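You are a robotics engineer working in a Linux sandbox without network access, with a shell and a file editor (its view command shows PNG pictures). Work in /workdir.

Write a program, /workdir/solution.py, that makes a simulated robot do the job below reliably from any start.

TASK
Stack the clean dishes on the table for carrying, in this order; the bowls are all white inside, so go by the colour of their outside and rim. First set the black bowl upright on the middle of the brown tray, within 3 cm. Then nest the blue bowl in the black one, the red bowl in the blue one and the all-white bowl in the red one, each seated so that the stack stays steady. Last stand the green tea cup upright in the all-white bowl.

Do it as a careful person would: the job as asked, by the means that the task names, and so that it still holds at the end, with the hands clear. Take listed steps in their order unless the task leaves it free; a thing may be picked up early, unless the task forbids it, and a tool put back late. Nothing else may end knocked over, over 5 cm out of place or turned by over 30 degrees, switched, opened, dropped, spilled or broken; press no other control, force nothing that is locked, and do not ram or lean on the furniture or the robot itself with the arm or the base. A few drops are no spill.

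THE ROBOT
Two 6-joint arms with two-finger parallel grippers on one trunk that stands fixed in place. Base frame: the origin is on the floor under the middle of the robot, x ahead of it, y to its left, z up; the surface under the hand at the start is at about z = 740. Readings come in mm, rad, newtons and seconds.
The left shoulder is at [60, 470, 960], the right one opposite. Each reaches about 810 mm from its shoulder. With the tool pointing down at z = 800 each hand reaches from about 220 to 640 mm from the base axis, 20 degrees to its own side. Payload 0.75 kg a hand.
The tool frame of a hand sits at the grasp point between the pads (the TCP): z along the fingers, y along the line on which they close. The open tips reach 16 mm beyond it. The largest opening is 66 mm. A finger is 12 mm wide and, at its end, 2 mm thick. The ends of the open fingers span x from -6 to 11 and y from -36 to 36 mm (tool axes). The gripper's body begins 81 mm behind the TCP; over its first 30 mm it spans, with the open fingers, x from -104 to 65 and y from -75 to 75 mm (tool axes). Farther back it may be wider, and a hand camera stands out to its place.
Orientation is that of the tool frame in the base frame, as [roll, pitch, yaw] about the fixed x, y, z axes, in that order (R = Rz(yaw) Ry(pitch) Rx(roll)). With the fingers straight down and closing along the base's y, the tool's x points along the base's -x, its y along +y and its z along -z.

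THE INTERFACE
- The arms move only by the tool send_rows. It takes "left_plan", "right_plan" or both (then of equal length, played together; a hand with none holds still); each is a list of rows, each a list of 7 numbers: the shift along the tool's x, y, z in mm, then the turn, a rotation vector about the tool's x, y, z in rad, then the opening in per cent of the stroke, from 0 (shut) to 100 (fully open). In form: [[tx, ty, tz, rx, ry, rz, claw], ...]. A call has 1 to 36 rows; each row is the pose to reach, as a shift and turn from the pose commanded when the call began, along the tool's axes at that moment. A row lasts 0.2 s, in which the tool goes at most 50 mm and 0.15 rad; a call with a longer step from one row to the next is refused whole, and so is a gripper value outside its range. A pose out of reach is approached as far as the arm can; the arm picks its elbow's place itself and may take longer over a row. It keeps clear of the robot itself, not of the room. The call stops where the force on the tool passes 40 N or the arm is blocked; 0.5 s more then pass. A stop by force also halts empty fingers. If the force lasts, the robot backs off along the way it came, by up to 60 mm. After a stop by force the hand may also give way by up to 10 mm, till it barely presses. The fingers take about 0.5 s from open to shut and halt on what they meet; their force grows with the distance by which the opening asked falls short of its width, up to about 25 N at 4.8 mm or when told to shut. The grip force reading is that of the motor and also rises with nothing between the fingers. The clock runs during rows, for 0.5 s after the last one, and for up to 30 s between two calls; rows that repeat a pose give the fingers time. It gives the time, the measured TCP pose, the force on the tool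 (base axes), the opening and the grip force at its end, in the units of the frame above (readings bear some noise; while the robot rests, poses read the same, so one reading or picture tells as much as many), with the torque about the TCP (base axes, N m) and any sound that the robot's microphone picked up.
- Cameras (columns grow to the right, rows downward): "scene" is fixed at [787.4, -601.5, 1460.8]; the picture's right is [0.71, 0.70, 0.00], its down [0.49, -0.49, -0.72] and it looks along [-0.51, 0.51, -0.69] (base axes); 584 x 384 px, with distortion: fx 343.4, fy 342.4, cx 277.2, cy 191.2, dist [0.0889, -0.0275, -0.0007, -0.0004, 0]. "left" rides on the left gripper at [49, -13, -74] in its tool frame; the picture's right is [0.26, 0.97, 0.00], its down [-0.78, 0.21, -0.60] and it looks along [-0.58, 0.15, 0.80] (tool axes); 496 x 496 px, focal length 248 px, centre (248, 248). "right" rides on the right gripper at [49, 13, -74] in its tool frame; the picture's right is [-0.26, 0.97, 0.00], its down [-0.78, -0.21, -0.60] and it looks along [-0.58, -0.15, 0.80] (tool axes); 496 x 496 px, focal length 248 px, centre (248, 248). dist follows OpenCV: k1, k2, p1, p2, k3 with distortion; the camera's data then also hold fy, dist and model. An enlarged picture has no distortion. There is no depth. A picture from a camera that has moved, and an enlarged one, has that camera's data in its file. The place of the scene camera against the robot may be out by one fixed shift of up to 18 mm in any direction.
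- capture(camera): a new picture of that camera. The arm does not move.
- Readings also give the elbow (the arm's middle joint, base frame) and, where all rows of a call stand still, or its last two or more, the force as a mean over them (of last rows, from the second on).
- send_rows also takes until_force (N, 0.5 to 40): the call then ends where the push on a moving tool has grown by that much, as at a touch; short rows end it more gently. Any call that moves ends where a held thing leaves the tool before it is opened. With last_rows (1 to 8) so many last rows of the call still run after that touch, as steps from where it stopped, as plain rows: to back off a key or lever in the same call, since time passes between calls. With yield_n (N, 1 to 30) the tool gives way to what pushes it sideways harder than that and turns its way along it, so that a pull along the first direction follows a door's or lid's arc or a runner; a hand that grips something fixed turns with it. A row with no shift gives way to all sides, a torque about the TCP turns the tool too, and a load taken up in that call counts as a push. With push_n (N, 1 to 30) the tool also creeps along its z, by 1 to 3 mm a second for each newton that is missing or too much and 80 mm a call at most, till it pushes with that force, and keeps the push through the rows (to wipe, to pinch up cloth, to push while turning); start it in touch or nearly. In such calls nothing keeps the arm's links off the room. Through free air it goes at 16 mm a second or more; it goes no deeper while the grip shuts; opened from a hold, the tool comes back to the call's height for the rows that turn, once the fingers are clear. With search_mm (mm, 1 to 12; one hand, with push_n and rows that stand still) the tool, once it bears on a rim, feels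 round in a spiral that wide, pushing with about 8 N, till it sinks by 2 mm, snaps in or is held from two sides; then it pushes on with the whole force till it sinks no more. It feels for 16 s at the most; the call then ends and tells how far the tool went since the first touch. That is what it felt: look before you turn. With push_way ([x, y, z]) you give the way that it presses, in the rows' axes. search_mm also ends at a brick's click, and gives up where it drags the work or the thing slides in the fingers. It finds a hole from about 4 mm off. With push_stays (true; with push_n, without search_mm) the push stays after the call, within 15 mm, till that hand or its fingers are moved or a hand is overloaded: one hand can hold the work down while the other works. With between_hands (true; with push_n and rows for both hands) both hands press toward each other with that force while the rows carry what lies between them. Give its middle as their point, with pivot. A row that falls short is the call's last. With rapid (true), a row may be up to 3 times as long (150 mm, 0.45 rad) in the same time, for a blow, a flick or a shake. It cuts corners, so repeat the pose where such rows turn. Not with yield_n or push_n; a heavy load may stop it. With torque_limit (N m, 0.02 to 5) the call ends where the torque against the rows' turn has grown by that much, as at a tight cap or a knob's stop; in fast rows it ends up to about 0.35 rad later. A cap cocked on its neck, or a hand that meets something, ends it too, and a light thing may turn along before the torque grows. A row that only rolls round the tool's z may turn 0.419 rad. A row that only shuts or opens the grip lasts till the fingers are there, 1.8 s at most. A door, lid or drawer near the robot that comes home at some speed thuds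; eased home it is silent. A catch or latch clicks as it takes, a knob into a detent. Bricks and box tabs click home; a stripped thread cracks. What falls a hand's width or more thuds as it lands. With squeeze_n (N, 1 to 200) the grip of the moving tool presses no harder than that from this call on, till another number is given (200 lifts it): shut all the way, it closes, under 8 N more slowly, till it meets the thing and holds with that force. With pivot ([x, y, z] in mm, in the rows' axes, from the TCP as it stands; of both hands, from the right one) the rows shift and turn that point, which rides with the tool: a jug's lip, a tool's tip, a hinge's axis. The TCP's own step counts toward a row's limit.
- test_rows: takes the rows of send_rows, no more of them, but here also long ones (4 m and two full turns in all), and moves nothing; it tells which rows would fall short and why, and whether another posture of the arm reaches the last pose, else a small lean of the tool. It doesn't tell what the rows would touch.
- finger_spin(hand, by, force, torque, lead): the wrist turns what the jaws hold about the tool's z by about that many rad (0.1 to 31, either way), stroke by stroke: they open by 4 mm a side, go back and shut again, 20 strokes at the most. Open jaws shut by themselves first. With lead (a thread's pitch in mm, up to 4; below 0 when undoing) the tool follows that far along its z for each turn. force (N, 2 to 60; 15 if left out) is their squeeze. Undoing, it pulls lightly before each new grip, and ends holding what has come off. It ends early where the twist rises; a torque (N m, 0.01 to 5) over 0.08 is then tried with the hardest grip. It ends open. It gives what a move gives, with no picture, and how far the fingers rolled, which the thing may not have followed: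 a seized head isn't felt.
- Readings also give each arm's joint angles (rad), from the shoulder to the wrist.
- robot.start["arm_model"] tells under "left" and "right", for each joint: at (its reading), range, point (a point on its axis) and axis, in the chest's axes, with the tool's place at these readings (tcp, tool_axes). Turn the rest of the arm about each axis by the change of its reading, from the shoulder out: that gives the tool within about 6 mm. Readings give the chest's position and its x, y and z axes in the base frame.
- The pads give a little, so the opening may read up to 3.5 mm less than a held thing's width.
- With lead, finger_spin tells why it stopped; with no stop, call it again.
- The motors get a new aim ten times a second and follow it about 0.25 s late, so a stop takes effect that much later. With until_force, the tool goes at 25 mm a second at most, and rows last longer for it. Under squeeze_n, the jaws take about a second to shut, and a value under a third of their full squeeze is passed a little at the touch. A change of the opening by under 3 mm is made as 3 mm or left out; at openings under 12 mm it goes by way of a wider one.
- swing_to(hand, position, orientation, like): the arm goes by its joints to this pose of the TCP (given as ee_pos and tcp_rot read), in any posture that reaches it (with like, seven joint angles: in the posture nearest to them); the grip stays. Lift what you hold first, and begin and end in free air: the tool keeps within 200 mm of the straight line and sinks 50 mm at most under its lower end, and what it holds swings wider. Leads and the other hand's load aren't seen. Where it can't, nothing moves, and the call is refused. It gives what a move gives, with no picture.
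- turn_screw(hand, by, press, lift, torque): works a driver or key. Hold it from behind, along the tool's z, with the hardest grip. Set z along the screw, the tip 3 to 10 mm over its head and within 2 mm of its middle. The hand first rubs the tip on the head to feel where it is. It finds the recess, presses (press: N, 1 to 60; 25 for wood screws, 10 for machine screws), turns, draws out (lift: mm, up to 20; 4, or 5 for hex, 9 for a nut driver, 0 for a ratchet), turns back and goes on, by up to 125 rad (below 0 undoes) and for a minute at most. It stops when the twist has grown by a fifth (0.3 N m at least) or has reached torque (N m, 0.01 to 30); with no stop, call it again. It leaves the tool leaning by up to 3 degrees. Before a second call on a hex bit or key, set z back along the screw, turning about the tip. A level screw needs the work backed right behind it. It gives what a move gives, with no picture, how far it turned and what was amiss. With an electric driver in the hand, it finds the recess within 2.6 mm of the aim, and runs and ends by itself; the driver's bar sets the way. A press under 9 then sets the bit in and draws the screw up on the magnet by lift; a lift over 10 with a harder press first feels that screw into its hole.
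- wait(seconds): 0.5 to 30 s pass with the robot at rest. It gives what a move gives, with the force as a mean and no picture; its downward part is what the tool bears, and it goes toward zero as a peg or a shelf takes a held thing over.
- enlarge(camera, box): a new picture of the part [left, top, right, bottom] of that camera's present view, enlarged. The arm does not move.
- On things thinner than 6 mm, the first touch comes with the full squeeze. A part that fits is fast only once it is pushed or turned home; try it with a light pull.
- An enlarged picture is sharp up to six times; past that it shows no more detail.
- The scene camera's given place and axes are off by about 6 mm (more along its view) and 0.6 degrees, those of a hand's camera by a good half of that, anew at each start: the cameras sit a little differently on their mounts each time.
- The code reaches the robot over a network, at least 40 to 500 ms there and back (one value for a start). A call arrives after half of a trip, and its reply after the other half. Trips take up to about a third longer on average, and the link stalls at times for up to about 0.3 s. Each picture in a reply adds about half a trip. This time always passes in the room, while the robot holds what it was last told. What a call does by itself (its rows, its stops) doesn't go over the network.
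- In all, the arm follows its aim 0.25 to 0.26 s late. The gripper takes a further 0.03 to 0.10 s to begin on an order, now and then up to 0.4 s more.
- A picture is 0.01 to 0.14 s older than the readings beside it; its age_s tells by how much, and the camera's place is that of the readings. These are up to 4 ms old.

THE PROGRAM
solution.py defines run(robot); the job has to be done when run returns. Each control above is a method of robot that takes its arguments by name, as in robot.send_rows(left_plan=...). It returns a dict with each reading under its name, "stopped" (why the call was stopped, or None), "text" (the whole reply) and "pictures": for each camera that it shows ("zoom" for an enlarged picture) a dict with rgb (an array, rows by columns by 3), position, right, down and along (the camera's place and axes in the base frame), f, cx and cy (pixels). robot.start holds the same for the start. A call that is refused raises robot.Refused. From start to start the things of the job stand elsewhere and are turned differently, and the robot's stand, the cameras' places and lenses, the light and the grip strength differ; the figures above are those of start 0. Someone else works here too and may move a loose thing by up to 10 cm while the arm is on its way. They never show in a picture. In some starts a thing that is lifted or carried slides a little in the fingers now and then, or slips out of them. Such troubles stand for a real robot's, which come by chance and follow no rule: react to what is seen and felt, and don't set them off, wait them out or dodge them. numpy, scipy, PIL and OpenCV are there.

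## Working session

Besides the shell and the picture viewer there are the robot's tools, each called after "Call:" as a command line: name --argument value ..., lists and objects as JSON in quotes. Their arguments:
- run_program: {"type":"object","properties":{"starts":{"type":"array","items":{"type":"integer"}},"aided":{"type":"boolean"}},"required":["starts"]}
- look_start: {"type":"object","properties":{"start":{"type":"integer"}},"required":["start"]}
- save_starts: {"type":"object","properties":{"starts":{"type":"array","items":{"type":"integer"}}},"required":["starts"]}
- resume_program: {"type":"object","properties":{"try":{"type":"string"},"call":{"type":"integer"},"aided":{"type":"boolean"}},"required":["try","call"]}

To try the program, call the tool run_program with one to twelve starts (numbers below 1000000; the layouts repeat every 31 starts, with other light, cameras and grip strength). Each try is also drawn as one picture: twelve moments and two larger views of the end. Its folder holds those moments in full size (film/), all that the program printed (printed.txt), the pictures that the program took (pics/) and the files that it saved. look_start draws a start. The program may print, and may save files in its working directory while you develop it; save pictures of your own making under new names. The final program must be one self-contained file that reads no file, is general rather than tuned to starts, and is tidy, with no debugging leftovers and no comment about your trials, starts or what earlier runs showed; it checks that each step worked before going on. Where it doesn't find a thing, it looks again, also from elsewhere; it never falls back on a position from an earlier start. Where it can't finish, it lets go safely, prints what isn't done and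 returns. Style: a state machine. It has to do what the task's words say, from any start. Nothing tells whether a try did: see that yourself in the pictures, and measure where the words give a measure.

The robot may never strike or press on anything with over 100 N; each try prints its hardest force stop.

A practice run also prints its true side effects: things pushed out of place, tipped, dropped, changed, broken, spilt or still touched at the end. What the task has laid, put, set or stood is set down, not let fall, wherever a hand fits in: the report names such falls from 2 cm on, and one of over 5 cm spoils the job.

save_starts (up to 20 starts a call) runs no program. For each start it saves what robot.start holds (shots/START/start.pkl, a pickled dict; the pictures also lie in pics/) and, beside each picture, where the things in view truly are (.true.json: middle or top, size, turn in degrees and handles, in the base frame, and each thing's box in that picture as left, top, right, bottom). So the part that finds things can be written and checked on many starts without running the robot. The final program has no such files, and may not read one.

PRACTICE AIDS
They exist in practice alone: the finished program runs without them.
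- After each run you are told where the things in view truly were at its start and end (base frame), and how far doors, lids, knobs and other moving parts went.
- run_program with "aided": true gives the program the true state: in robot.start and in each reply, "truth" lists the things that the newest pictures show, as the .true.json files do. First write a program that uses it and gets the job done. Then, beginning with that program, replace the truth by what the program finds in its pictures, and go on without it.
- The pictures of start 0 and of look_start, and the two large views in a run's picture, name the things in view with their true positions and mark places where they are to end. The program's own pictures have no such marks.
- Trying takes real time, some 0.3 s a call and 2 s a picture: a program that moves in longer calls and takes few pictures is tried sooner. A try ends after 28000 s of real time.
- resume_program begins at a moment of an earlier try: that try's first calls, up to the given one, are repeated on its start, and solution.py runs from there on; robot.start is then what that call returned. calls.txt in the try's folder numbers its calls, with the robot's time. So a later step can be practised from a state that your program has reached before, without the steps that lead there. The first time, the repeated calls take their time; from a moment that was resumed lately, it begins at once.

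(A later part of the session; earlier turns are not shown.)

```bash
cd /workdir && cat src/d_arm.py src/c_look.py
```

```text
# ---------------------------------------------------------------- moving

JOINTS = [0, 1, 3, 4, 5, 6]
FULL_OPENING = 66.0
WRIST_REACH = 600.0
SHOULDER_GIVE = np.array([0, 7e-5, 0, 0, 0, 0])      # rad for each mm of lever

# Balls (x, y, z, radius in the tool frame) that amply cover a hand with its camera, and a dish in it.
HAND_HULL = np.array([[0, 0, -5, 42], [0, 0, -55, 56], [49, 0, -74, 35], [-62, 0, -115, 52], [30, 0, -115, 52],
                      [0, 45, -110, 45], [0, -45, -110, 45], [0, 0, -165, 58]], float)
DISH_HULL = np.array([[0, 50, 35, 65], [0, -50, 35, 65]], float)
LINK_RADIUS = 52.0


class Stopped(Exception):
    """A move ended early."""


class Arm(Eye):
    """One arm with its camera: its kinematics, and moves that make up for the lag of its soft joints."""

    def __init__(self, robot, name, both):
        super().__init__(robot, name)
        self.both = both
        self.mirror = 1 if name == "left" else -1
        model = robot.start["arm_model"][name]
        chest = Pose(np.array(robot.start["chest position"]), np.array(robot.start["chest axes"]).T)
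        self.zero = np.array(model["at"])[JOINTS]
        self.limits = np.array(model["range"])[JOINTS]
        self.points = np.array(model["point"])[JOINTS] @ chest.rot.T + chest.pos
        self.axes = unit(np.array(model["axis"])[JOINTS] @ chest.rot.T)
        tool_axes = Rotation.from_matrix(np.array(model["tool_axes"]).T).as_matrix()
        self.tool = chest @ Pose(np.array(model["tcp"]), tool_axes)
        self.shoulder = self.points[1]
        self.hand_length = length(self.points[4] - self.tool.pos)
        # How far a joint's command is ahead of its reading while it rises, and while it falls.
        self.lag_rising = np.array([5, 11, 12, 4, -8, 9]) * 1e-3
        self.lag_falling = np.array([-3, -22, -5, -6, -20, -2]) * 1e-3
        self.opening = FULL_OPENING
        self.camera_offset = None
        self.read(robot.start)
        self.command = self.slack_command()
        picture = robot.start["pictures"][name]
        self.camera_axes = self.pose.rot.T @ camera_pose(picture).rot
        self.camera_offset = camera_offset(self.view(picture), self.pose, self.mirror)

    def read(self, reply):
        self.joints = np.array(reply[self.name + "_joint angles"])[JOINTS]
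        self.pose = Pose(np.array(reply[self.name + "_ee_pos"]),
                         Rotation.from_euler("xyz", reply[self.name + "_tcp_rot"]).as_matrix())
        self.gap = reply[self.name + "_finger_gap"]

    @property
    def holds(self):
        return self.opening == 0 and self.gap > 2.0

    @property
    def other(self):
        return self.both[1 - self.both.index(self)]

    def slack_command(self):
        """The command under which the arm stays where it is and presses on nothing."""
        return self.joints + self.sag(self.joints) + (self.lag_rising + self.lag_falling) / 2

    def sag(self, joints):
        """What the commands need beside the lags: the shoulder gives more, the farther the hand is out."""
        pose = self.forward(joints)[0]
        return SHOULDER_GIVE * (410 - apart(pose.pos - 90 * pose.rot[:, 2], self.shoulder))

    def forward(self, joints):
        """The tool's pose, and each joint's place and axis."""
        link, places, axes = Pose(np.zeros(3), np.eye(3)), [], []
        for point, axis, angle in zip(self.points, self.axes, joints - self.zero):
            places.append(link.pos + link.rot @ point)
            axes.append(link.rot @ axis)
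            rot = turn(axis * angle)
            link = link @ Pose(point - rot @ point, rot)
        return link @ self.tool, np.array(places), np.array(axes)

    def solve(self, pose, seed):
        """The joint angles nearest to seed for a pose, and how far they miss it."""
        joints = np.array(seed, float)
        for _ in range(30):
            now, places, axes = self.forward(joints)
            error = np.r_[pose.pos - now.pos, 200 * turn_vector(pose.rot @ now.rot.T)]
            if length(error) < 0.03:
                break
            jacobian = np.vstack([np.cross(axes, now.pos - places).T, 200 * axes.T])
            step = np.linalg.solve(jacobian.T @ jacobian + 30 * np.eye(6), jacobian.T @ error)
            joints += step * min(1.0, 0.5 / np.abs(step).max())
            joints[2] = max(joints[2], 0.2)
        return joints, length(error)

    def wrist(self, pose):
        """The way from the shoulder to the wrist when the tool has this pose."""
        return pose.pos - self.hand_length * pose.rot[:, 2] - self.shoulder

    def drawn_in(self, pose):
        """The pose, brought so far toward the shoulder that an arm at full stretch is stretched no more."""
        wrist, longest = self.wrist(pose), np.clip(length(self.wrist(self.pose)), WRIST_REACH - 35, WRIST_REACH - 5)
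        excess = length(wrist[:2]) - np.sqrt(max(longest ** 2 - wrist[2] ** 2, 0))
        return pose.shifted(-max(excess, 0) * heading(azimuth_of(wrist)))

    def posture_near(self, pose):
        """Joint angles, with the elbow up, that come as near to a pose as can be."""
        swing = wrapped(azimuth_of(self.wrist(pose)) - azimuth_of(self.points[4] - self.shoulder))
        seed = np.array([self.zero[0] + swing * np.sign(self.axes[0, 2]), 0.4, 1.2, 0.0, 1.4, 0.0])
        now, _, axes = self.forward(seed)
        seed[5] = np.arctan2(np.cross(now.rot[:, 0], pose.rot[:, 0]) @ axes[5], now.rot[:, 0] @ pose.rot[:, 0])
        joints = self.solve(pose, seed)[0]
        joints[5] = wrapped(joints[5])
        return joints

    def posture(self, pose):
        """Joint angles for a pose, with room to spare in every joint; else None."""
        if length(self.wrist(pose)) > WRIST_REACH:
            return None
        joints = self.posture_near(pose)
        reached = length(self.forward(joints)[0].pos - pose.pos) < 0.5
        roomy = np.all((joints > self.limits[:, 0] + 0.08) & (joints < self.limits[:, 1] - 0.08))
        return joints if reached and roomy and joints[4] > 0.3 and abs(joints[3]) < 1.5 else None

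    def hull(self, joints, loaded):
        """Balls that cover the forearm and the hand in that posture."""
        pose, places, _ = self.forward(joints)
        hand = np.vstack([HAND_HULL, DISH_HULL]) if loaded else HAND_HULL
        forearm = np.linspace(places[2], places[4], 7)
        return np.r_[np.c_[hand[:, :3] @ pose.rot.T + pose.pos, hand[:, 3]], np.c_[forearm, np.full(7, LINK_RADIUS)]]

    def room(self, way, others_joints=None, loaded=False):
        """The least room between this arm, in these postures, and the other arm."""
        other = self.other.hull(self.other.joints if others_joints is None else others_joints, self.other.holds)
        own = np.vstack([self.hull(joints, loaded or self.holds) for joints in way])
        return float(np.min(np.linalg.norm(own[:, None, :3] - other[:, :3], axis=-1) - own[:, 3:] - other[:, 3]))

    def send(self, commands, opening):
        """Send joint commands as rows."""
        poses = [self.forward(self.command)[0]]
        for joints in commands:
            poses += path_between(poses[-1], self.forward(joints)[0], 47.0, 0.14)
        self.opening = opening
        for first in range(0, len(poses) - 1, 36):
            start = poses[first].inverse()
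            rows = [[*(start @ pose).pos, *turn_vector((start @ pose).rot), 100 * opening / FULL_OPENING]
                    for pose in poses[first + 1:first + 37]]
            reply = self.robot.send_rows(**{self.name + "_plan": np.round(rows, 5).tolist()})
            for arm in self.both:
                arm.read(reply)
            if reply["stopped"]:
                self.command = self.slack_command()
                raise Stopped(reply["stopped"])
        self.command = np.array(commands[-1])

    def follow(self, way, opening=None, free=True):
        """Go through these joint angles, one a row, and come to rest; a move in free air shows the lags anew."""
        if self.room(way) < min(10.0, self.room([self.joints]) - 3):
            raise Stopped("the other arm is in the way")
        before, reached, command = self.joints, self.joints, self.command - self.sag(self.joints)
        commands, last_way = [], np.zeros(6)
        for joints in way:
            moving = np.abs(joints - reached) > 0.0015
            moving |= (joints - reached) * last_way > 0
            last_way = np.where(moving, np.sign(joints - reached), last_way)
            command = np.where(moving, joints + np.where(last_way > 0, self.lag_rising, self.lag_falling), command)
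            reached = np.where(moving, joints, reached)
            commands.append(command + self.sag(joints))
        self.send(commands + commands[-1:] * 2, self.opening if opening is None else opening)
        if not free:
            return
        lag = self.command - self.sag(self.joints) - self.joints
        driven = (self.joints - before) * last_way > 0.0025
        rose = (driven & (last_way > 0)) | (lag > self.lag_rising)
        fell = (driven & (last_way < 0)) | (lag < self.lag_falling)
        self.lag_rising = np.where(rose, lag, np.maximum(self.lag_rising, lag + 0.006 * fell))
        self.lag_falling = np.where(fell, lag, np.minimum(self.lag_falling, lag - 0.006 * rose))

    def glide(self, poses, opening=None, free=True):
        """Go through these poses, one a row."""
        here = self.forward(self.joints)[0]
        correction = self.pose.inverse() @ here
        way = [self.joints]
        for pose in poses:
            joints, miss = self.solve(pose @ correction, way[-1])
            if miss > 8:
                raise Stopped("out of reach")
            way.append(np.clip(joints, self.limits[:, 0] + 0.02, self.limits[:, 1] - 0.02))
        self.follow(way[1:], opening, free)

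    def move(self, pose, opening=None, step=12.0, free=True):
        """Go straight to a pose."""
        self.glide(path_between(self.pose, pose, step, 0.05), opening, free)

    def swing(self, joints, opening):
        """Go by the joints to a posture, through free air, unless the arm is there."""
        if np.abs(joints - self.joints).max() < 0.06 and opening == self.opening:
            return
        poses = [self.forward(between)[0] for between in np.linspace(self.joints, joints, 13)]
        rows = sum(max(length(b.pos - a.pos) / 32, rotation_between(a, b) / 0.1) for a, b in zip(poses, poses[1:]))
        self.follow([self.joints + s * (joints - self.joints) for s in eased(rows)], opening)

    def set_fingers(self, opening):
        self.send([self.command] * 5, opening)

    def relax(self):
        self.send([self.slack_command()] * 2, self.opening)

    def sink(self, most):
        """Go down in short steps, by most at the farthest; tells whether something stopped the hand."""
        start, heights = self.pose, []
        for depth in np.linspace(0, most, int(np.ceil(most / 4)) + 1)[1:]:
            self.move(start.shifted(-depth * UP), free=False)
            heights.append(self.pose.pos[2])
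            if len(heights) > 2 and heights[-3] - heights[-1] < 3.2:
                return True
        return False

    def view(self, picture):
        """A picture of this hand's camera, from where the camera truly sits on the hand."""
        place = HAND_CAMERA * [1, self.mirror, 1] + (0 if self.camera_offset is None else self.camera_offset)
        camera = self.pose @ Pose(place, self.camera_axes)
        right, down, along = camera.rot.T
        return View(dict(picture, position=camera.pos, right=right, down=down, along=along))

    def look(self):
        """A new picture; open fingers in it show where the camera sits, if that isn't known yet."""
        view = super().look()
        if self.camera_offset is None and self.gap > FULL_OPENING - 1:
            self.camera_offset = camera_offset(view, self.pose, self.mirror)
            if self.camera_offset is not None:
                view.pos = view.pos + self.pose.rot @ self.camera_offset
        return view


def eased(rows):
    """Shares of a way of so many rows at full speed, with a soft start and end."""
    count = int(np.ceil(rows)) + 3
    speed = np.minimum(np.minimum(np.arange(1, count + 1), np.arange(count, 0, -1)), 4)
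    return np.cumsum(speed) / speed.sum()


def blend(a, b, share):
    return Pose(a.pos + share * (b.pos - a.pos), turn(share * turn_vector(b.rot @ a.rot.T)) @ a.rot)


def path_between(a, b, step, angle):
    count = max(1, int(np.ceil(max(length(b.pos - a.pos) / step, rotation_between(a, b) / angle))))
    return [blend(a, b, k / count) for k in range(1, count + 1)]


def bowl_colour(view, dish, rim):
    """The colour of the bowl whose rim was fitted as this dish's; None where it can't be told."""
    colours = rim_colours(view, dish, rim)
    if colours is None:
        return None
    band, beyond = colours
    red, green, blue = np.median(band, axis=0)
    if np.percentile(np.abs(band - beyond).max(1), 40) < 0.09:
        return "white"
    if blue > 0.62 and blue > 1.08 * red:
        return "blue"
    if red > 0.72 and green < 0.68 * red and blue > 0.65 * green:
        return "red"
    if red < 0.68 and green < 1.15 * red:
        return "black"
    return None


def rims_near(view, dish, near, reach, slack, least, height):
    """Rims of this dish's size within reach of near, and within height of its plane."""
    for guess in [near] + rim_guesses(view, dish, near, reach, 4):
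        rim = fit_rim(view, dish, guess, slack)
        if rim is not None and least / 2 < rim.seen < 0.85:
            rim = max(rim, fit_rim(view, dish, rim, slack, 6.0) or rim, key=lambda rim: rim.seen)
        if rim is not None and rim.seen >= least:
            above, aside, tilt = rim.offset_from(near)
            if abs(above) < height and length(aside) < 1.3 * reach and tilt < 2.5 * slack + 0.05:
                yield rim


def most_seen(rims):
    best = None
    for rim in rims:
        if best is None or rim.seen > best.seen:
            best = rim
        if best.seen > 0.7:
            break
    return best


def has_colour(view, dish, rim):
    return dish.is_cup or bowl_colour(view, dish, rim) == dish.colour


def can_rest(dish, rim):
    """Whether the dish can lie so, on the table or on what stands there."""
    lowest = rim.centre[2] - dish.height * np.cos(rim.tilt) - dish.foot * np.sin(rim.tilt)
    return rim.tilt < dish.steepest and -25 < lowest - TABLE_Z < 120


def find_rim(view, dish, near, reach, height, slack=0.2, least=0.55):
    """The rim of the dish of this colour within reach of near; else None."""
    rims = rims_near(view, dish, near, reach, slack, least, height)
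    return most_seen(rim for rim in rims if has_colour(view, dish, rim))


def lying_cup(view, azimuths, least, guesses=()):
    """The cup on its side, with its mouth to about one of those sides, by the outline of its body; else None."""
    guesses = chain(guesses, (cup_on_side(middle, azimuth) for middle in green_patches(view) for azimuth in azimuths))
    fits = (fit_rim(view, CUP, guess, 0.3, 16.0, body_edges) for guess in guesses)
    return most_seen(rim for rim in fits if rim is not None and rim.seen > least and rim.on_edge)


def lying_rims(view, dish, point, reach):
    """The ways in which the dish may lie near a point, at any tilt: one picture of a circle often allows two."""
    cup = lying_cup(view, np.arange(8) * np.pi / 4, 0.65) if dish.is_cup else None
    if cup is not None:
        middle = view.onto(cup.centre - CUP.height / 2 * cup.normal, TABLE_Z + CUP.outer)
        return [cup_on_side(middle, azimuth_of(cup.normal))]
    normals = [turn(tilt * heading(azimuth)) @ UP for tilt in np.arange(0, dish.steepest, 0.39)
               for azimuth in np.linspace(0, 2 * np.pi, 1 + int(14 * np.sin(tilt)), endpoint=False)]
    guesses = (guess for normal in normals if normal @ unit(view.pos - point) > 0.3
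               for guess in rim_guesses(view, dish, Rim(point, normal), reach, 3))
    fits = (fit_rim(view, dish, guess, 0.5) for guess in guesses)
    best = most_seen(rim for rim in fits if rim is not None and rim.seen > 0.55 and has_colour(view, dish, rim))
    if best is None:
        return []
    sight = unit(view.pos - best.centre)
    twins = [fit_rim(view, dish, Rim(best.centre, normal), 0.5)
             for normal in (best.normal, 2 * (best.normal @ sight) * sight - best.normal)]
    return [rim for rim in twins if rim is not None and rim.seen > 0.45 and can_rest(dish, rim)]


def follow_rim(view, dish, near, reach, least):
    """The rim of a dish that is known to be close to near, and may be mostly hidden; else None."""
    if near.on_edge and dish.is_cup and near.normal @ unit(view.pos - near.centre) < 0.4:
        return lying_cup(view, [azimuth_of(near.normal)], least, [near])
    return most_seen(rims_near(view, dish, near, reach, 0.2, least, reach))


def still_there(view, dish, rim):
    """Whether part of this rim still shows at its place."""
    points, edges, _, good = rim_edges(view, dish, rim, 5 * view.scale(rim.centre))
    return np.mean(good & (np.linalg.norm(edges - view.project(points), axis=1) < 2.5 * view.scale(rim.centre))) > 0.2


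# Outline of the open fingers' ends in the left hand's tool frame; the right hand is its mirror image.
FINGER_OUTLINES = np.array([
    [[-11.5, -36.2, -19.4], [-0.7, -33.4, 16.0], [9.7, -33.4, 16.0], [15.5, -44.7, -11.5]],
    [[-9.0, 33.0, -17.8], [-0.8, 32.2, 16.0], [9.3, 32.2, 16.0], [13.5, 42.6, -5.4]]])
HAND_CAMERA = np.array([48.7, -12.8, -73.6])


def camera_offset(view, tool, mirror):
    """How far a hand's camera sits from its stated place (tool axes), by the open fingers in its picture."""
    points, tangents, outward = [], [], []
    for outline in FINGER_OUTLINES * [1, mirror, 1]:
        for k, shares in enumerate((np.linspace(0, 0.95, 18), np.linspace(0.2, 0.75, 6), np.linspace(0.05, 1, 18))):
            along = unit(outline[k + 1] - outline[k])
            for share in shares:
                points.append(outline[k] + share * (outline[k + 1] - outline[k]))
                tangents.append(along)
                outward.append(unit(points[-1] - outline.mean(0)))
    points = np.array(points) @ tool.rot.T + tool.pos
    _, normals = view.normals(points, np.array(tangents) @ tool.rot.T, np.array(outward) @ tool.rot.T)
    dark = -gaussian_filter(np.log(view.rgb.max(2) + 12), 0.7)

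    def outline_at(offsets):
        return view.project(points - (offsets @ tool.rot.T)[..., None, :])

    ticks = np.arange(-9.0, 9.1, 1.0)
    grid = np.stack(np.meshgrid(ticks, ticks, ticks), -1).reshape(-1, 3)
    pixels = outline_at(grid)
    contrast = view.sample(dark, pixels - 3 * normals) - view.sample(dark, pixels + 3 * normals)
    offset = grid[np.clip(contrast, 0, 0.7).sum(1).argmax()]
    for window in (4.0, 2.5):
        edges, fall = view.falls(dark, outline_at(offset), normals, window)

        def misfit(offset):
            return np.sum((outline_at(offset) - edges) * normals, axis=1)[fall > 0.2]

        if np.mean(fall > 0.2) < 0.6:
            return None
        offset = least_squares(misfit, offset, loss="cauchy", f_scale=0.6).x
    return offset if np.sum(np.abs(misfit(offset)) < 1.0) > 0.65 * len(points) else None


class Eye:
    """A camera, and the searches that are made with it."""

    def __init__(self, robot, name):
        self.robot, self.name = robot, name
        self.whole = None

    def view(self, picture):
        raise NotImplementedError

    def look(self):
        self.whole = self.view(self.robot.capture(camera=self.name)["pictures"][self.name])
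        return self.whole

    def zoom(self, point, radius):
        """An enlarged view of a ball; the camera must not have moved since the last look."""
        size = self.whole.size
        half = np.clip(1.1 * radius * self.whole.scale(point), size[1] / 12, size[1] / 2) * size / size[1]
        middle = np.clip(self.whole.project(point), half, size - half)
        box = np.round(np.r_[middle - half, middle + half]).astype(int).tolist()
        return self.view(self.robot.enlarge(camera=self.name, box=box)["pictures"]["zoom"])

    def find_dishes(self, dishes):
        """The rims of those of the dishes that the last look shows upright on the table."""
        found = {}
        for model in (BLACK, CUP):
            level = at_height(TABLE_MIDDLE, TABLE_Z + model.height)
            for guess in rim_guesses(self.whole, model, Rim(level, UP), TABLE_REACH, 7):
                wanted = [dish for dish in dishes if dish.is_cup == model.is_cup and dish not in found]
                if not wanted:
                    break
                near = Rim(self.whole.onto(guess.centre, level[2] + 15), UP)
                view = self.zoom(near.centre, 110)
                for dish in wanted:
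                    rim = find_rim(view, dish, near, 70, 60)
                    if rim is not None and rim.tilt < LEVEL and can_rest(dish, rim):
                        found[dish] = rim
                        break
        return found

    def find_tray(self, near=TABLE_MIDDLE, reach=400.0):
        """The tray, if the last look shows it within reach of that point."""
        best, best_score = None, 0.7
        for guess in tray_guesses(self.whole, at_height(near, TABLE_Z + TRAY_HEIGHT), reach):
            tray, score = fit_tray(self.zoom(guess.centre, 190), guess, 6)
            if score > best_score:
                best, best_score = tray, score
            if best_score > 0.8:
                break
        return best


class SceneCamera(Eye):
    def __init__(self, robot):
        super().__init__(robot, "scene")
        self.shift = np.zeros(3)

    def view(self, picture):
        return View(picture, self.shift)

    def level(self, rims):
        """Correct the camera's height, once, by dishes that stand on the table; gives their rims anew."""
        errors = [TABLE_Z + dish.height - rim.centre[2] for dish, rim in rims.items()]
        change = UP * np.median(errors) if len(errors) >= 3 and not self.shift.any() else 0 * UP
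        self.shift = self.shift + change
        self.whole.pos = self.whole.pos + change
        return {dish: rim.shifted(change) for dish, rim in rims.items()}
```

```bash
cd /workdir && cat src/b_vision.py; cat dev/sub.py; cat dev/trace.py; cat dev/mishap2.py; ls runs | tail -20
```

```text
# ---------------------------------------------------------------- seeing

OUTLINE_POINTS = 144


def camera_pose(picture):
    u, _, vt = np.linalg.svd([picture["right"], picture["down"], picture["along"]])
    return Pose(np.asarray(picture["position"], float), (u @ vt).T)


class View:
    """A picture with its camera."""

    def __init__(self, picture, shift=0.0):
        gain = np.clip(210 / (np.percentile(picture["rgb"].max(2), 99.5) + 1), 1, 6)
        self.rgb = (gain * picture["rgb"]).astype(np.float32)
        camera = camera_pose(picture)
        self.pos, self.axes = camera.pos + shift, camera.rot.T
        self.focal = np.array([picture["f"], picture.get("fy", picture["f"])])
        self.middle = np.array([picture["cx"], picture["cy"]]) - 0.5
        self.dist = picture.get("dist", np.zeros(5))
        self.size = np.array(self.rgb.shape[1::-1])
        red, green, blue = np.moveaxis(self.rgb, 2, 0)
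        self.white = float(np.percentile(self.rgb.min(2), 99.3))
        cast = np.median(self.rgb[self.rgb.min(2) >= self.white], axis=0) / self.white
        bluish = np.maximum(blue / cast[2] - red / cast[0] - 0.06 * self.white, 0)
        self.pale = gaussian_filter(np.maximum(self.rgb.min(2) - 1.5 * bluish, 0), 0.6)
        self.green = gaussian_filter(green - np.maximum(red, blue), 0.8)
        self.grey = np.clip((self.pale / np.maximum(gaussian_filter(self.rgb.max(2), 0.6), 1) - 0.58) / 0.12, 0, 1)

    def project(self, points):
        d = (points - self.pos) @ self.axes.T
        x, y = np.moveaxis(d[..., :2] / np.maximum(d[..., 2:], 1.0), -1, 0)
        k1, k2, p1, p2, k3 = self.dist
        r2 = np.minimum(x * x + y * y, 2.0)
        s = 1 + r2 * (k1 + r2 * (k2 + r2 * k3))
        bent = np.stack([x * s + 2 * p1 * x * y + p2 * (r2 + 2 * x * x),
                         y * s + 2 * p2 * x * y + p1 * (r2 + 2 * y * y)], -1)
        return bent * self.focal + self.middle

    def scale(self, point):
        """Pixels to a millimetre at that point."""
        return self.focal[0] / max((point - self.pos) @ self.axes[2], 30.0)

    def onto(self, point, z):
        """Where the line of sight through a point meets that height."""
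        return self.pos + (point - self.pos) * (z - self.pos[2]) / (point[2] - self.pos[2])

    def shows(self, pixels, margin=0.0):
        return np.all((pixels >= margin) & (pixels <= self.size - 1 - margin), axis=-1)

    def sample(self, image, pixels):
        where = [pixels[..., 1], pixels[..., 0]]
        if image.ndim == 2:
            return map_coordinates(image, where, order=1, mode="nearest")
        return np.stack([self.sample(image[..., c], pixels) for c in range(image.shape[2])], -1)

    def plane(self, centre, normal, reach, step):
        """A square grid of points on a plane, and where the picture shows them."""
        ticks = np.arange(-round(reach / step), round(reach / step) + 1) * step
        axes = turn_onto(UP, normal)
        points = centre + ticks[:, None, None] * axes[:, 0] + ticks[None, :, None] * axes[:, 1]
        return points, self.project(points)

    def normals(self, points, tangents, outward):
        """Where a curve shows, and its normals there toward the outward side."""
        pixels = self.project(points)
        along = unit(self.project(points + tangents) - pixels)
        across = np.c_[along[:, 1], -along[:, 0]]
        side = np.sum(across * (self.project(points + outward) - pixels), axis=1, keepdims=True)
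        return pixels, np.where(side < 0, -across, across)

    def falls(self, image, pixels, normals, window, wanted=None):
        """The steepest fall of the image along each normal: its place and its depth."""
        offsets = np.linspace(-window, window, 2 * int(np.ceil(window * 3)) + 1)
        line = pixels[:, None] + normals[:, None] * offsets[:, None]
        step = normals[:, None] * 1.1
        fall = self.sample(image, line - step) - self.sample(image, line + step)
        fall *= self.shows(line, 2)
        merit = fall * (1 - 0.25 * (offsets / window) ** 2)
        if wanted is not None:
            merit *= wanted(line)
        best = np.argmax(merit, axis=1)
        rows = np.arange(len(pixels))
        inner = (best > 0) & (best < len(offsets) - 1)
        return line[rows, best], fall[rows, best] * inner


def peaks(score, apart, least, most):
    """Indices of the highest local maxima."""
    found = np.argwhere((score == maximum_filter(score, int(apart))) & (score > least))
    return [tuple(i) for i in sorted(found, key=lambda i: -score[tuple(i)])[:most]]


def ring_mean(image, inner, outer, weight=lambda azimuth: 1.0):
    """The mean of the image over a ring round each pixel."""
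    n = int(np.ceil(outer))
    x, y = np.mgrid[-n:n + 1, -n:n + 1]
    ring = np.clip(np.minimum(np.hypot(x, y) - inner, outer - np.hypot(x, y)) + 0.5, 0, 1)
    kernel = ring * weight(np.arctan2(y, x)) / ring.sum()
    return cv2.filter2D(image.astype(np.float32), -1, kernel.astype(np.float32), borderType=cv2.BORDER_CONSTANT)


def edge_directions(flat, shown, faint):
    """Cosine and sine of twice the direction of the image's slope; they fade where the slope is faint."""
    gx, gy = np.gradient(np.atleast_3d(flat), axis=(0, 1))
    xx, yy, xy = (np.sum(a * b, -1) for a, b in ((gx, gx), (gy, gy), (gx, gy)))
    weight = cv2.erode(shown.astype(np.uint8), np.ones((3, 3))) / (xx + yy + faint)
    return (xx - yy) * weight, 2 * xy * weight


def rim_guesses(view, dish, near, reach, most=6):
    """Rough places, the likeliest first, where a rim like this dish's may lie within reach of near."""
    step = dish.edge / 20
    points, pixels = view.plane(near.centre, near.normal, reach + 1.6 * dish.edge, step)
    shown = view.shows(pixels)
    sizes = np.array([0.82, 0.88, 0.94, 1.0, 1.06, 1.13, 1.2])
    if dish.is_cup:
        green = np.clip((view.sample(view.green, pixels) + 8) / 25, 0, 1) * shown
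        scores = [ring_mean(green, r, 1.14 * r) - ring_mean(green, 0.5 * r, 0.92 * r) for r in 20 * sizes]
    else:
        pale = view.sample(view.pale, pixels) / view.white
        white = np.clip((pale - 0.5) / 0.25, 0, 1) * shown
        cos2, sin2 = edge_directions(pale, shown, 0.002)
        scores = []
        for r in 20 * sizes:
            inside, outside = ring_mean(white, 0.75 * r, 0.97 * r), ring_mean(white, 1.03 * r, 1.22 * r)
            roundness = (ring_mean(cos2, r - 1, r + 1, lambda azimuth: np.cos(2 * azimuth))
                         + ring_mean(sin2, r - 1, r + 1, lambda azimuth: np.sin(2 * azimuth)))
            scores.append(0.4 * (inside - outside) + 0.6 * inside * roundness)
    scores = np.array(scores) * (np.linalg.norm(points - near.centre, axis=-1) <= reach)
    size = sizes[scores.argmax(0)]
    return [Rim(view.pos + (points[i] - view.pos) / size[i], near.normal)
            for i in peaks(scores.max(0), 9, 0.15, most)]


def outer_wall(dish, rim, out):
    """Which way the dish's outside faces below the rim, along these spokes."""
    return out * np.cos(dish.lean) - rim.normal * np.sin(dish.lean)


def rim_edges(view, dish, rim, window):
    """Points round the rim, the edges found near them, their normals and whether each can be the rim's."""
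    out = spokes(rim.normal, OUTLINE_POINTS)
    points = rim.centre + dish.edge * out
    pixels, normals = view.normals(points, np.cross(rim.normal, out), out)
    if dish.is_cup:
        edges, fall = view.falls(-view.green, pixels, normals, window)
        return points, edges, normals, (fall > 9) & (view.sample(view.green, edges + 1.5 * normals) > 2)

    wall = outer_wall(dish, rim, out)
    white = view.white * np.clip(1 - wall[:, 2:], 0.65, 1)        # an inside that faces down lies in shade

    def like_rim(places):
        """White china lies within; or, where that is in shade, it gives way to a much darker glaze."""
        within, beyond = (places + step * normals[:, None] for step in (-2.8, 1.8))
        pale = view.sample(view.pale, within)
        china = np.clip((pale / white - 0.4) / 0.3, 0, 1) * view.sample(view.grey, within)
        glaze = np.clip((0.75 - view.sample(view.pale, beyond) / (pale + 1)) / 0.25, 0, 1) * (pale > 0.3 * white)
        return china if dish.colour == "white" else np.maximum(china, 0.7 * glaze)

    edges, fall = view.falls(view.pale, pixels, normals, window, like_rim)
    good = (fall > 0.07 * view.white) & (like_rim(edges[:, None])[:, 0] > 0.3)
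    if dish.colour == "white":
        # Where the white outer wall shows below the rim, its lower outline is the stronger edge.
        facing = np.sum(wall * unit(view.pos - points), axis=1)
        good &= (facing < 0.02) | (facing * 22 * view.scale(rim.centre) > 2 * window + 2)
    return points, edges, normals, good


def body_edges(view, dish, rim, window):
    """The same for the outline of the cup's whole green body."""
    out = spokes(rim.normal, 48)
    rings = np.vstack([rim.centre - depth * rim.normal + radius * out for depth, radius in CUP_PROFILE])
    corners = ConvexHull(view.project(rings)).vertices
    loop = rings[np.r_[corners, corners[0]]]
    along = np.r_[0, np.cumsum(np.linalg.norm(np.diff(view.project(loop), axis=0), axis=1))]
    stations = np.linspace(0, along[-1], OUTLINE_POINTS, endpoint=False)
    points, ahead = (np.transpose([np.interp(stations + step, along, v) for v in loop.T]) for step in (0, 0.5))
    pixels, normals = view.normals(points, unit(ahead - points), unit(points - points.mean(0)))
    edges, fall = view.falls(view.green, pixels, normals, window)
    inside, outside = (view.sample(view.green, edges + step * normals) for step in (-2.5, 2.5))
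    return points, edges, normals, (fall > 9) & (inside > 4) & (outside < 4)


def fit_rim(view, dish, guess, slack=0.2, first=9.0, outline=rim_edges):
    """Fit the dish's outline to the picture; slack is how far its axis may be from the guess's (rad)."""
    rim = guess
    across = spokes(guess.normal, 4)[:2]
    x = np.r_[guess.centre, 0.0, 0.0]
    scale = view.scale(guess.centre) * dish.edge / BLACK.edge

    def unpack(x):
        return Rim(x[:3], unit(guess.normal + x[3:] @ across))

    def misfit(x):
        motion = rim.onto(unpack(x))
        return np.sum((view.project(points @ motion.rot.T + motion.pos) - edges) * normals, axis=1)[good]

    for window in np.maximum(np.array([first, first, first / 2, 2.5, 1.5, 1.2]) * scale, 2.0):
        rim = unpack(x)
        points, edges, normals, good = outline(view, dish, rim, window)
        if good.mean() < 1 / 8:
            return None
        soft = max(0.15 * window, 0.35)
        x = least_squares(lambda x: np.r_[misfit(x), soft * x[3:] / slack, soft * (x[:3] - guess.centre) / 60],
                          x, loss="cauchy", f_scale=soft, x_scale=[1, 1, 1, 0.02, 0.02], max_nfev=12).x
    return replace(unpack(x), seen=float(np.sum(np.abs(misfit(x)) < max(0.45 * scale, 0.6))) / OUTLINE_POINTS)


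def green_patches(view):
    """Where the cup's middle is, if a green patch of the right size in the picture is the cup lying on the table."""
    for patch in cv2.findContours((view.green > 4).astype(np.uint8), cv2.RETR_EXTERNAL, cv2.CHAIN_APPROX_SIMPLE)[0]:
        moments = cv2.moments(cv2.convexHull(patch))
        if moments["m00"] > 100:
            pixel = np.array([moments["m10"], moments["m01"]]) / moments["m00"]
            sight = np.r_[(pixel - view.middle) / view.focal, 1.0] @ view.axes
            middle = view.onto(view.pos + sight, TABLE_Z + CUP.inner)
            if sight[2] < -0.2 and 0.6 < moments["m00"] / (CUP.height * view.scale(middle)) ** 2 < 1.7:
                yield middle


def rim_colours(view, dish, rim):
    """Colours on a bowl's rim and just beyond it, where its outside is hidden, against its white inside."""
    out = spokes(rim.normal, 72)
    hidden_wall = np.sum(outer_wall(dish, rim, out) * (view.pos - rim.centre - dish.edge * out), axis=1) < 0
    out = out[hidden_wall & view.shows(view.project(rim.centre + 64 * out), 1)]
    inside, band, beyond = (view.sample(view.rgb, view.project(rim.centre + (dish.edge + r) * out))
                            for r in (-4.0, 1.8, 6.5))
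    clear = inside.min(1) > 0.5 * view.white
    if clear.sum() < 6:
        return None
    white = np.median(inside[clear], axis=0)
    return band[clear] / white, beyond[clear] / white


def tray_guesses(view, centre, reach, most=3):
    """Places where four straight edges form the tray's rectangle, the likeliest first."""
    step = 3.0
    points, pixels = view.plane(centre, UP, reach + 190, step)
    blur = max(0.4 * step * view.scale(centre), 0.5)
    flat = view.sample(gaussian_filter(np.log(view.rgb + 25), (blur, blur, 0)), pixels)
    cos2, sin2 = (gaussian_filter(v, 1.2) for v in edge_directions(flat, view.shows(pixels), 0.006))
    size = flat.shape[0]
    middle = (size - 1) / 2
    long, short = (int(round(v / step)) for v in TRAY_HALF)
    yaws = np.radians(np.arange(0, 180, 3))
    scores = []
    for yaw in yaws:
        warp = cv2.getRotationMatrix2D((middle, middle), -np.degrees(yaw), 1)
        aligned = cv2.warpAffine(cos2 * np.cos(2 * yaw) + sin2 * np.sin(2 * yaw), warp, (size, size))
        ends = np.sqrt(np.maximum(cv2.blur(aligned, (2 * short - 5, 1)), 0) + 0.02)
        sides = np.sqrt(np.maximum(cv2.blur(-aligned, (1, 2 * long - 5)), 0) + 0.02)
        score = sum(np.roll(ends, sign * long, 0) + np.roll(sides, sign * short, 1) for sign in (1, -1)) / 4
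        scores.append(cv2.warpAffine(score, warp, (size, size), flags=cv2.INTER_LINEAR | cv2.WARP_INVERSE_MAP))
    scores = np.array(scores)
    brown = (flat[..., 0] > flat[..., 1] + 0.03) & (flat[..., 0] > np.log(110))
    allowed = (np.linalg.norm(points - centre, axis=-1) <= reach) & (ring_mean(brown, -1, short - 3) > 0.3)
    best = scores.max(0) * allowed
    return [Tray(points[i], yaws[scores[(slice(None), *i)].argmax()]) for i in peaks(best, 15, 0.4, most)]


def tray_side_scores(view, tray, side, offsets):
    """How well the rim fits at each offset of one side.

    The rim's top is lighter than the brown wall that shows below it, and the foot of an inner wall gleams.
    """
    out, along = heading(tray.yaw + side * np.pi / 2), heading(tray.yaw + (side + 1) * np.pi / 2)
    middle = tray.centre + TRAY_HALF[side % 2] * out
    stations = np.linspace(-1, 1, 25) * (TRAY_HALF[1 - side % 2] - 15)
    line = middle + stations[:, None, None] * along + offsets[None, :, None] * out
    toward = view.pos - middle
    slant = toward @ out / toward[2]
    width = max(4.0, 1.5 / view.scale(middle))

    def shade(offset):
        return np.log(view.sample(view.rgb, view.project(line + offset * out)) + 20)

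    wall = shade(width if slant > -0.15 else -width)
    merit = np.clip((shade(0) - wall).mean(-1) / 0.25, -0.5, 1)
    if slant <= -0.15:
        foot = 11.5 * slant - 6.5
        gleam = shade(foot) - (shade(foot - width) + shade(foot + width)) / 2
        merit = 0.75 * merit + 0.4 * np.clip(gleam.mean(-1) / 0.2, -0.5, 1)
    brown = np.clip((wall[..., 0] - wall[..., 2] - 0.3) / 0.35, 0, 1)
    return gaussian_filter(np.mean(merit * brown * view.shows(view.project(line), 2), axis=0), 0.8)


def fit_tray(view, guess, slack):
    """Move the guess onto the tray's rim, whose size may seem off by slack; gives the tray and its score."""
    offsets = np.arange(-24.0, 24.1)
    stretch = 0.2 * ((offsets[:, None] + offsets) / slack) ** 2
    best, best_score = guess, 0.0
    for yaw in guess.yaw + np.radians(np.arange(-4.5, 4.6, 0.75)):
        sides = [tray_side_scores(view, Tray(guess.centre, yaw), side, offsets) for side in range(4)]
        sides = [np.sqrt(np.maximum(s, 0) + 0.02) for s in sides]
        centre, score = guess.centre, 0.0
        for side in (0, 1):
            pair = sides[side][:, None] + sides[side + 2] - stretch
            i, j = np.unravel_index(pair.argmax(), pair.shape)
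            centre = centre + heading(yaw + side * np.pi / 2) * (offsets[i] - offsets[j]) / 2
            score += pair[i, j] / 4
        if score > best_score:
            best, best_score = Tray(centre, yaw), score
    return best, best_score


def green_cans(view, cup):
    """Tall green things on the table, other than the cup at that rim."""
    green = (view.green > 6).astype(np.uint8)
    if cup is not None:
        for depth in np.linspace(0, CUP.height, 5):
            centre = cup.centre - depth * cup.normal
            cv2.circle(green, np.round(view.project(centre)).astype(int).tolist(), int(48 * view.scale(centre)), 0, -1)
    green = gaussian_filter(green.astype(np.float32), 10 * view.scale(TABLE_MIDDLE))
    points, _ = view.plane(TABLE_MIDDLE, UP, TABLE_REACH, 8.0)
    pixels = view.project(points + np.linspace(-5, CAN_HEIGHT - 20, 8)[:, None, None, None] * UP)
    score = np.mean(view.sample(green, pixels) * view.shows(pixels), axis=0)
    return [Obstacle(points[i] + CAN_HEIGHT * UP, CAN_RADIUS + 12) for i in peaks(score, 15, 0.25, 1)]


def sub(p,*pairs):
    s=open('/workdir/src/'+p).read()
    for a,b in pairs:
        assert s.count(a)==1,(p,a,s.count(a))
        s=s.replace(a,b)
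    open('/workdir/src/'+p,'w').write(s)


np.set_printoptions(precision=1, suppress=True, linewidth=200)
def HOOK(job,log): pass
RESUME=None
def run(robot):
    import time, sys
    L=open('trace.txt','w'); FL=open('forces.txt','w'); last={'n':0,'t':0,'truth':None}
    def log(*a): print(*a,file=L,flush=True)
    def deg(a): return round(float(np.degrees(a)),1)
    def brief(t): return f"{np.array(t['centre']).astype(int)}t{t['tilt']}y{t['yaw']:.0f}"
    class Tap:
        start=robot.start if RESUME is None else __import__('pickle').load(open(f'/workdir/shots/{RESUME[0]}/start.pkl','rb')); Refused=robot.Refused
        def __getattr__(s,n):
            def f(**k):
                last['n']+=1; r=getattr(robot,n)(**k); last['t']=r.get('t',last['t'])
                if r.get('truth'): last['truth']=r['truth']
                if r.get('stopped'): log('   !! stopped',last['n'],r['stopped'],'|',r['text'][:0].replace('\n',' / '))
                for key in r:
                    if 'sound' in key and r[key]: log('   !! sound',r[key])
                if n=='send_rows': last['F']={h:np.array(r[h+'_force']) for h in('left','right')}
                if n=='send_rows':
                    h=list(k)[0][:-5]; print(last['n'],h,*r[h+'_force'],*np.array(r[h+'_joint angles'])[JOINTS],r[h+'_finger_gap'],len(k[h+'_plan']),file=FL,flush=True)
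                return r
            return f
    def true(p):
        if not last['truth']: return ''
        T=[t for t in last['truth'] if t['name'] in('rice bowl','tea cup') and apart(np.array(t['centre']),p)<80]
        return 'TRUE '+' '.join(brief(t) for t in sorted(T,key=lambda t:-t['centre'][2])[:2])
    g=globals()
    def traced(fr,view,dish,near,reach,*a,**k):
        r=fr(view,dish,near,reach,*a,**k); who=sys._getframe(2).f_code.co_name
        if who=='find_dishes' and r is None: return r
        x=''
        if r is not None and who in('straddle','clasp'): x='togo %s'%(job.arm.pose.inverse()@job.plan.take.pose(dish,r)).pos
        if r is not None and who=='feel_dish': h=r.through(job.arm.pose.inverse()); x='gap %.1f bite %.1f %s %s'%(job.arm.gap,float((h.centre-TIP)@h.normal),h.centre,h.normal*57.3)
        if r is not None and who in('sight','check'): a_,s_,t_=r.offset_from(job.goal); x='above %.1f aside %s tilt %.1f F %s'%(a_,s_[:2],deg(t_),last['F'][job.arm.name])
        log('   #%d %s %s'%(last['n'],who,dish.colour),'NONE' if r is None else '%s d%s n%.1f s%.2f'%(r.centre.round(),(r.centre-near.centre).round(),deg(angle_between(r.normal,UP)),r.seen),x,true((r or near).centre))
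        return r
    for nm in('find_rim','follow_rim'): g[nm]=lambda *a,_f=g[nm],**k:traced(_f,*a,**k)
    lr=g['lying_rims']
    def lying(view,dish,point,reach):
        t0=time.time(); R=lr(view,dish,point,reach); log('   #%d lying %s at %s'%(last['n'],dish.colour,point.round()),['%s n%s s%.2f'%(r.centre.round(),(r.normal*100).round(),r.seen) for r in R],'%.1fs'%(time.time()-t0),true(R[0].centre if R else point)); return R
    g['lying_rims']=lying
    LG=open('lags.txt','w'); fo=Arm.follow
    def follow(a,way,opening=None,free=True):
        b=a.joints.copy(); fo(a,way,opening,free)
        print(last['n'],a.mirror,int(free),int(a.holds),*np.round(np.r_[b,way[-1],a.joints,a.command,way[-1]-way[max(len(way)-5,0)]],4),file=LG,flush=True)
    Arm.follow=follow
    job=Job(Tap())
    if RESUME:
        s_,n_,shift,top=RESUME; last['n']=n_
        for a in job.arms: a.read(robot.start); a.command=a.slack_command()
        T=__import__('json').load(open(f'/workdir/shots/{s_}/pics/000_scene.true.json'))['things']; T=[t for t in T if 'tray' not in t['name']]
        job.homes={d:np.array(t['centre']) for d,t in zip(ORDER,T)}; job.scene.shift=shift*UP; job.loose[CUP]=Rim(job.homes[CUP],UP)
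        job.stack=[Rim(np.array(top)-k*17*UP,UP) for k in (3,2,1,0)]
    HOOK(job,log); log('offsets',[a.camera_offset for a in job.arms])
    sb=job.setback
    def setback(reason,then,weight=1): log('   SETBACK',reason); print('setback @%d %s: %s'%(last['n'],job.dish.colour,reason[:150])); return sb(reason,then,weight)
    job.setback=setback
    def wrap(name):
        f=getattr(job,name)
        def w():
            log('%s #%d t%.0f'%(name.upper(),last['n'],last['t'])); r=f()
            if name=='choose' and job.plan: p=job.plan; log('   ',job.dish.colour,p.arm.name,'az %.0f/%.0f f%d p%.2f c%.1f'%(deg(p.take.azimuth),deg(p.leave.azimuth),p.take.facing,p.take.pitch,p.cost),'tray',job.tray.centre,'cans',[c.top for c in job.cans],'shift',job.scene.shift)
            if name in('set_down','pinch'): log('   F',last['F'][job.arm.name],'gap',job.arm.gap,'z',job.arm.pose.pos[2])
            return r
        setattr(job,name,w)
    for name in 'clasp lay_down step_aside survey search choose watch reach straddle pinch lift carry aim lower set_down release check recover lay_aside let_go finish report'.split(): wrap(name)
    job.run()
    if last['truth']: log('END',[t['name'][-4:]+brief(t) for t in last['truth']])

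def HOOK(job,log):
    """practice: let one dish (by start) fall near the end of its carry or halfway"""
    rng=np.random.default_rng(); aim=job.aim; carry=job.carry; done=set()
    victims={ORDER[i] for i in rng.choice(5,2,replace=False,p=[.1,.2,.2,.2,.3])}
    glide=Arm.glide
    def c2():
        if job.dish in victims and job.dish not in done:
            done.add(job.dish); share=rng.uniform(.3,1.0)
            def g(a,poses,opening=None,free=True):
                Arm.glide=glide; n=max(int(len(poses)*share),1); send=a.send
                def s2(commands,opening):
                    a.send=send
                    P=[a.forward(a.command)[0]]+[a.forward(c)[0] for c in commands]
                    if len(commands)>34: send(commands[:-20],opening); commands=commands[-20:]; P=P[-21:]
                    st=P[0].inverse(); rows=[[*(st@p).pos,*turn_vector((st@p).rot),0] for p in P[1:]]
                    for r in rows[-5:]: r[6]=22
                    try: rep=a.robot.send_rows(**{a.name+'_plan':np.round(rows,5).tolist()})
                    except job.robot.Refused: send(commands,opening); a.set_fingers(15)
                    else: a.read(rep); a.command=np.array(commands[-1]) if not rep['stopped'] else a.slack_command()
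                a.send=s2; glide(a,poses[:n],free=False); a.set_fingers(0)
                log('   MISHAP',job.dish.colour,share,job.in_hand().centre); print('MISHAP',job.dish.colour,round(share,2))
                raise Stopped('practice mishap')
            Arm.glide=g
        return carry()
    job.carry=c2
026_start155
026_start156
026_start157
026_start158
026_start160
026_start161
026_start162
028_start156
029_start163
029_start164
029_start165
029_start166
029_start167
029_start168
029_start169
029_start170
029_start171
029_start172
029_start173
029_start174
```

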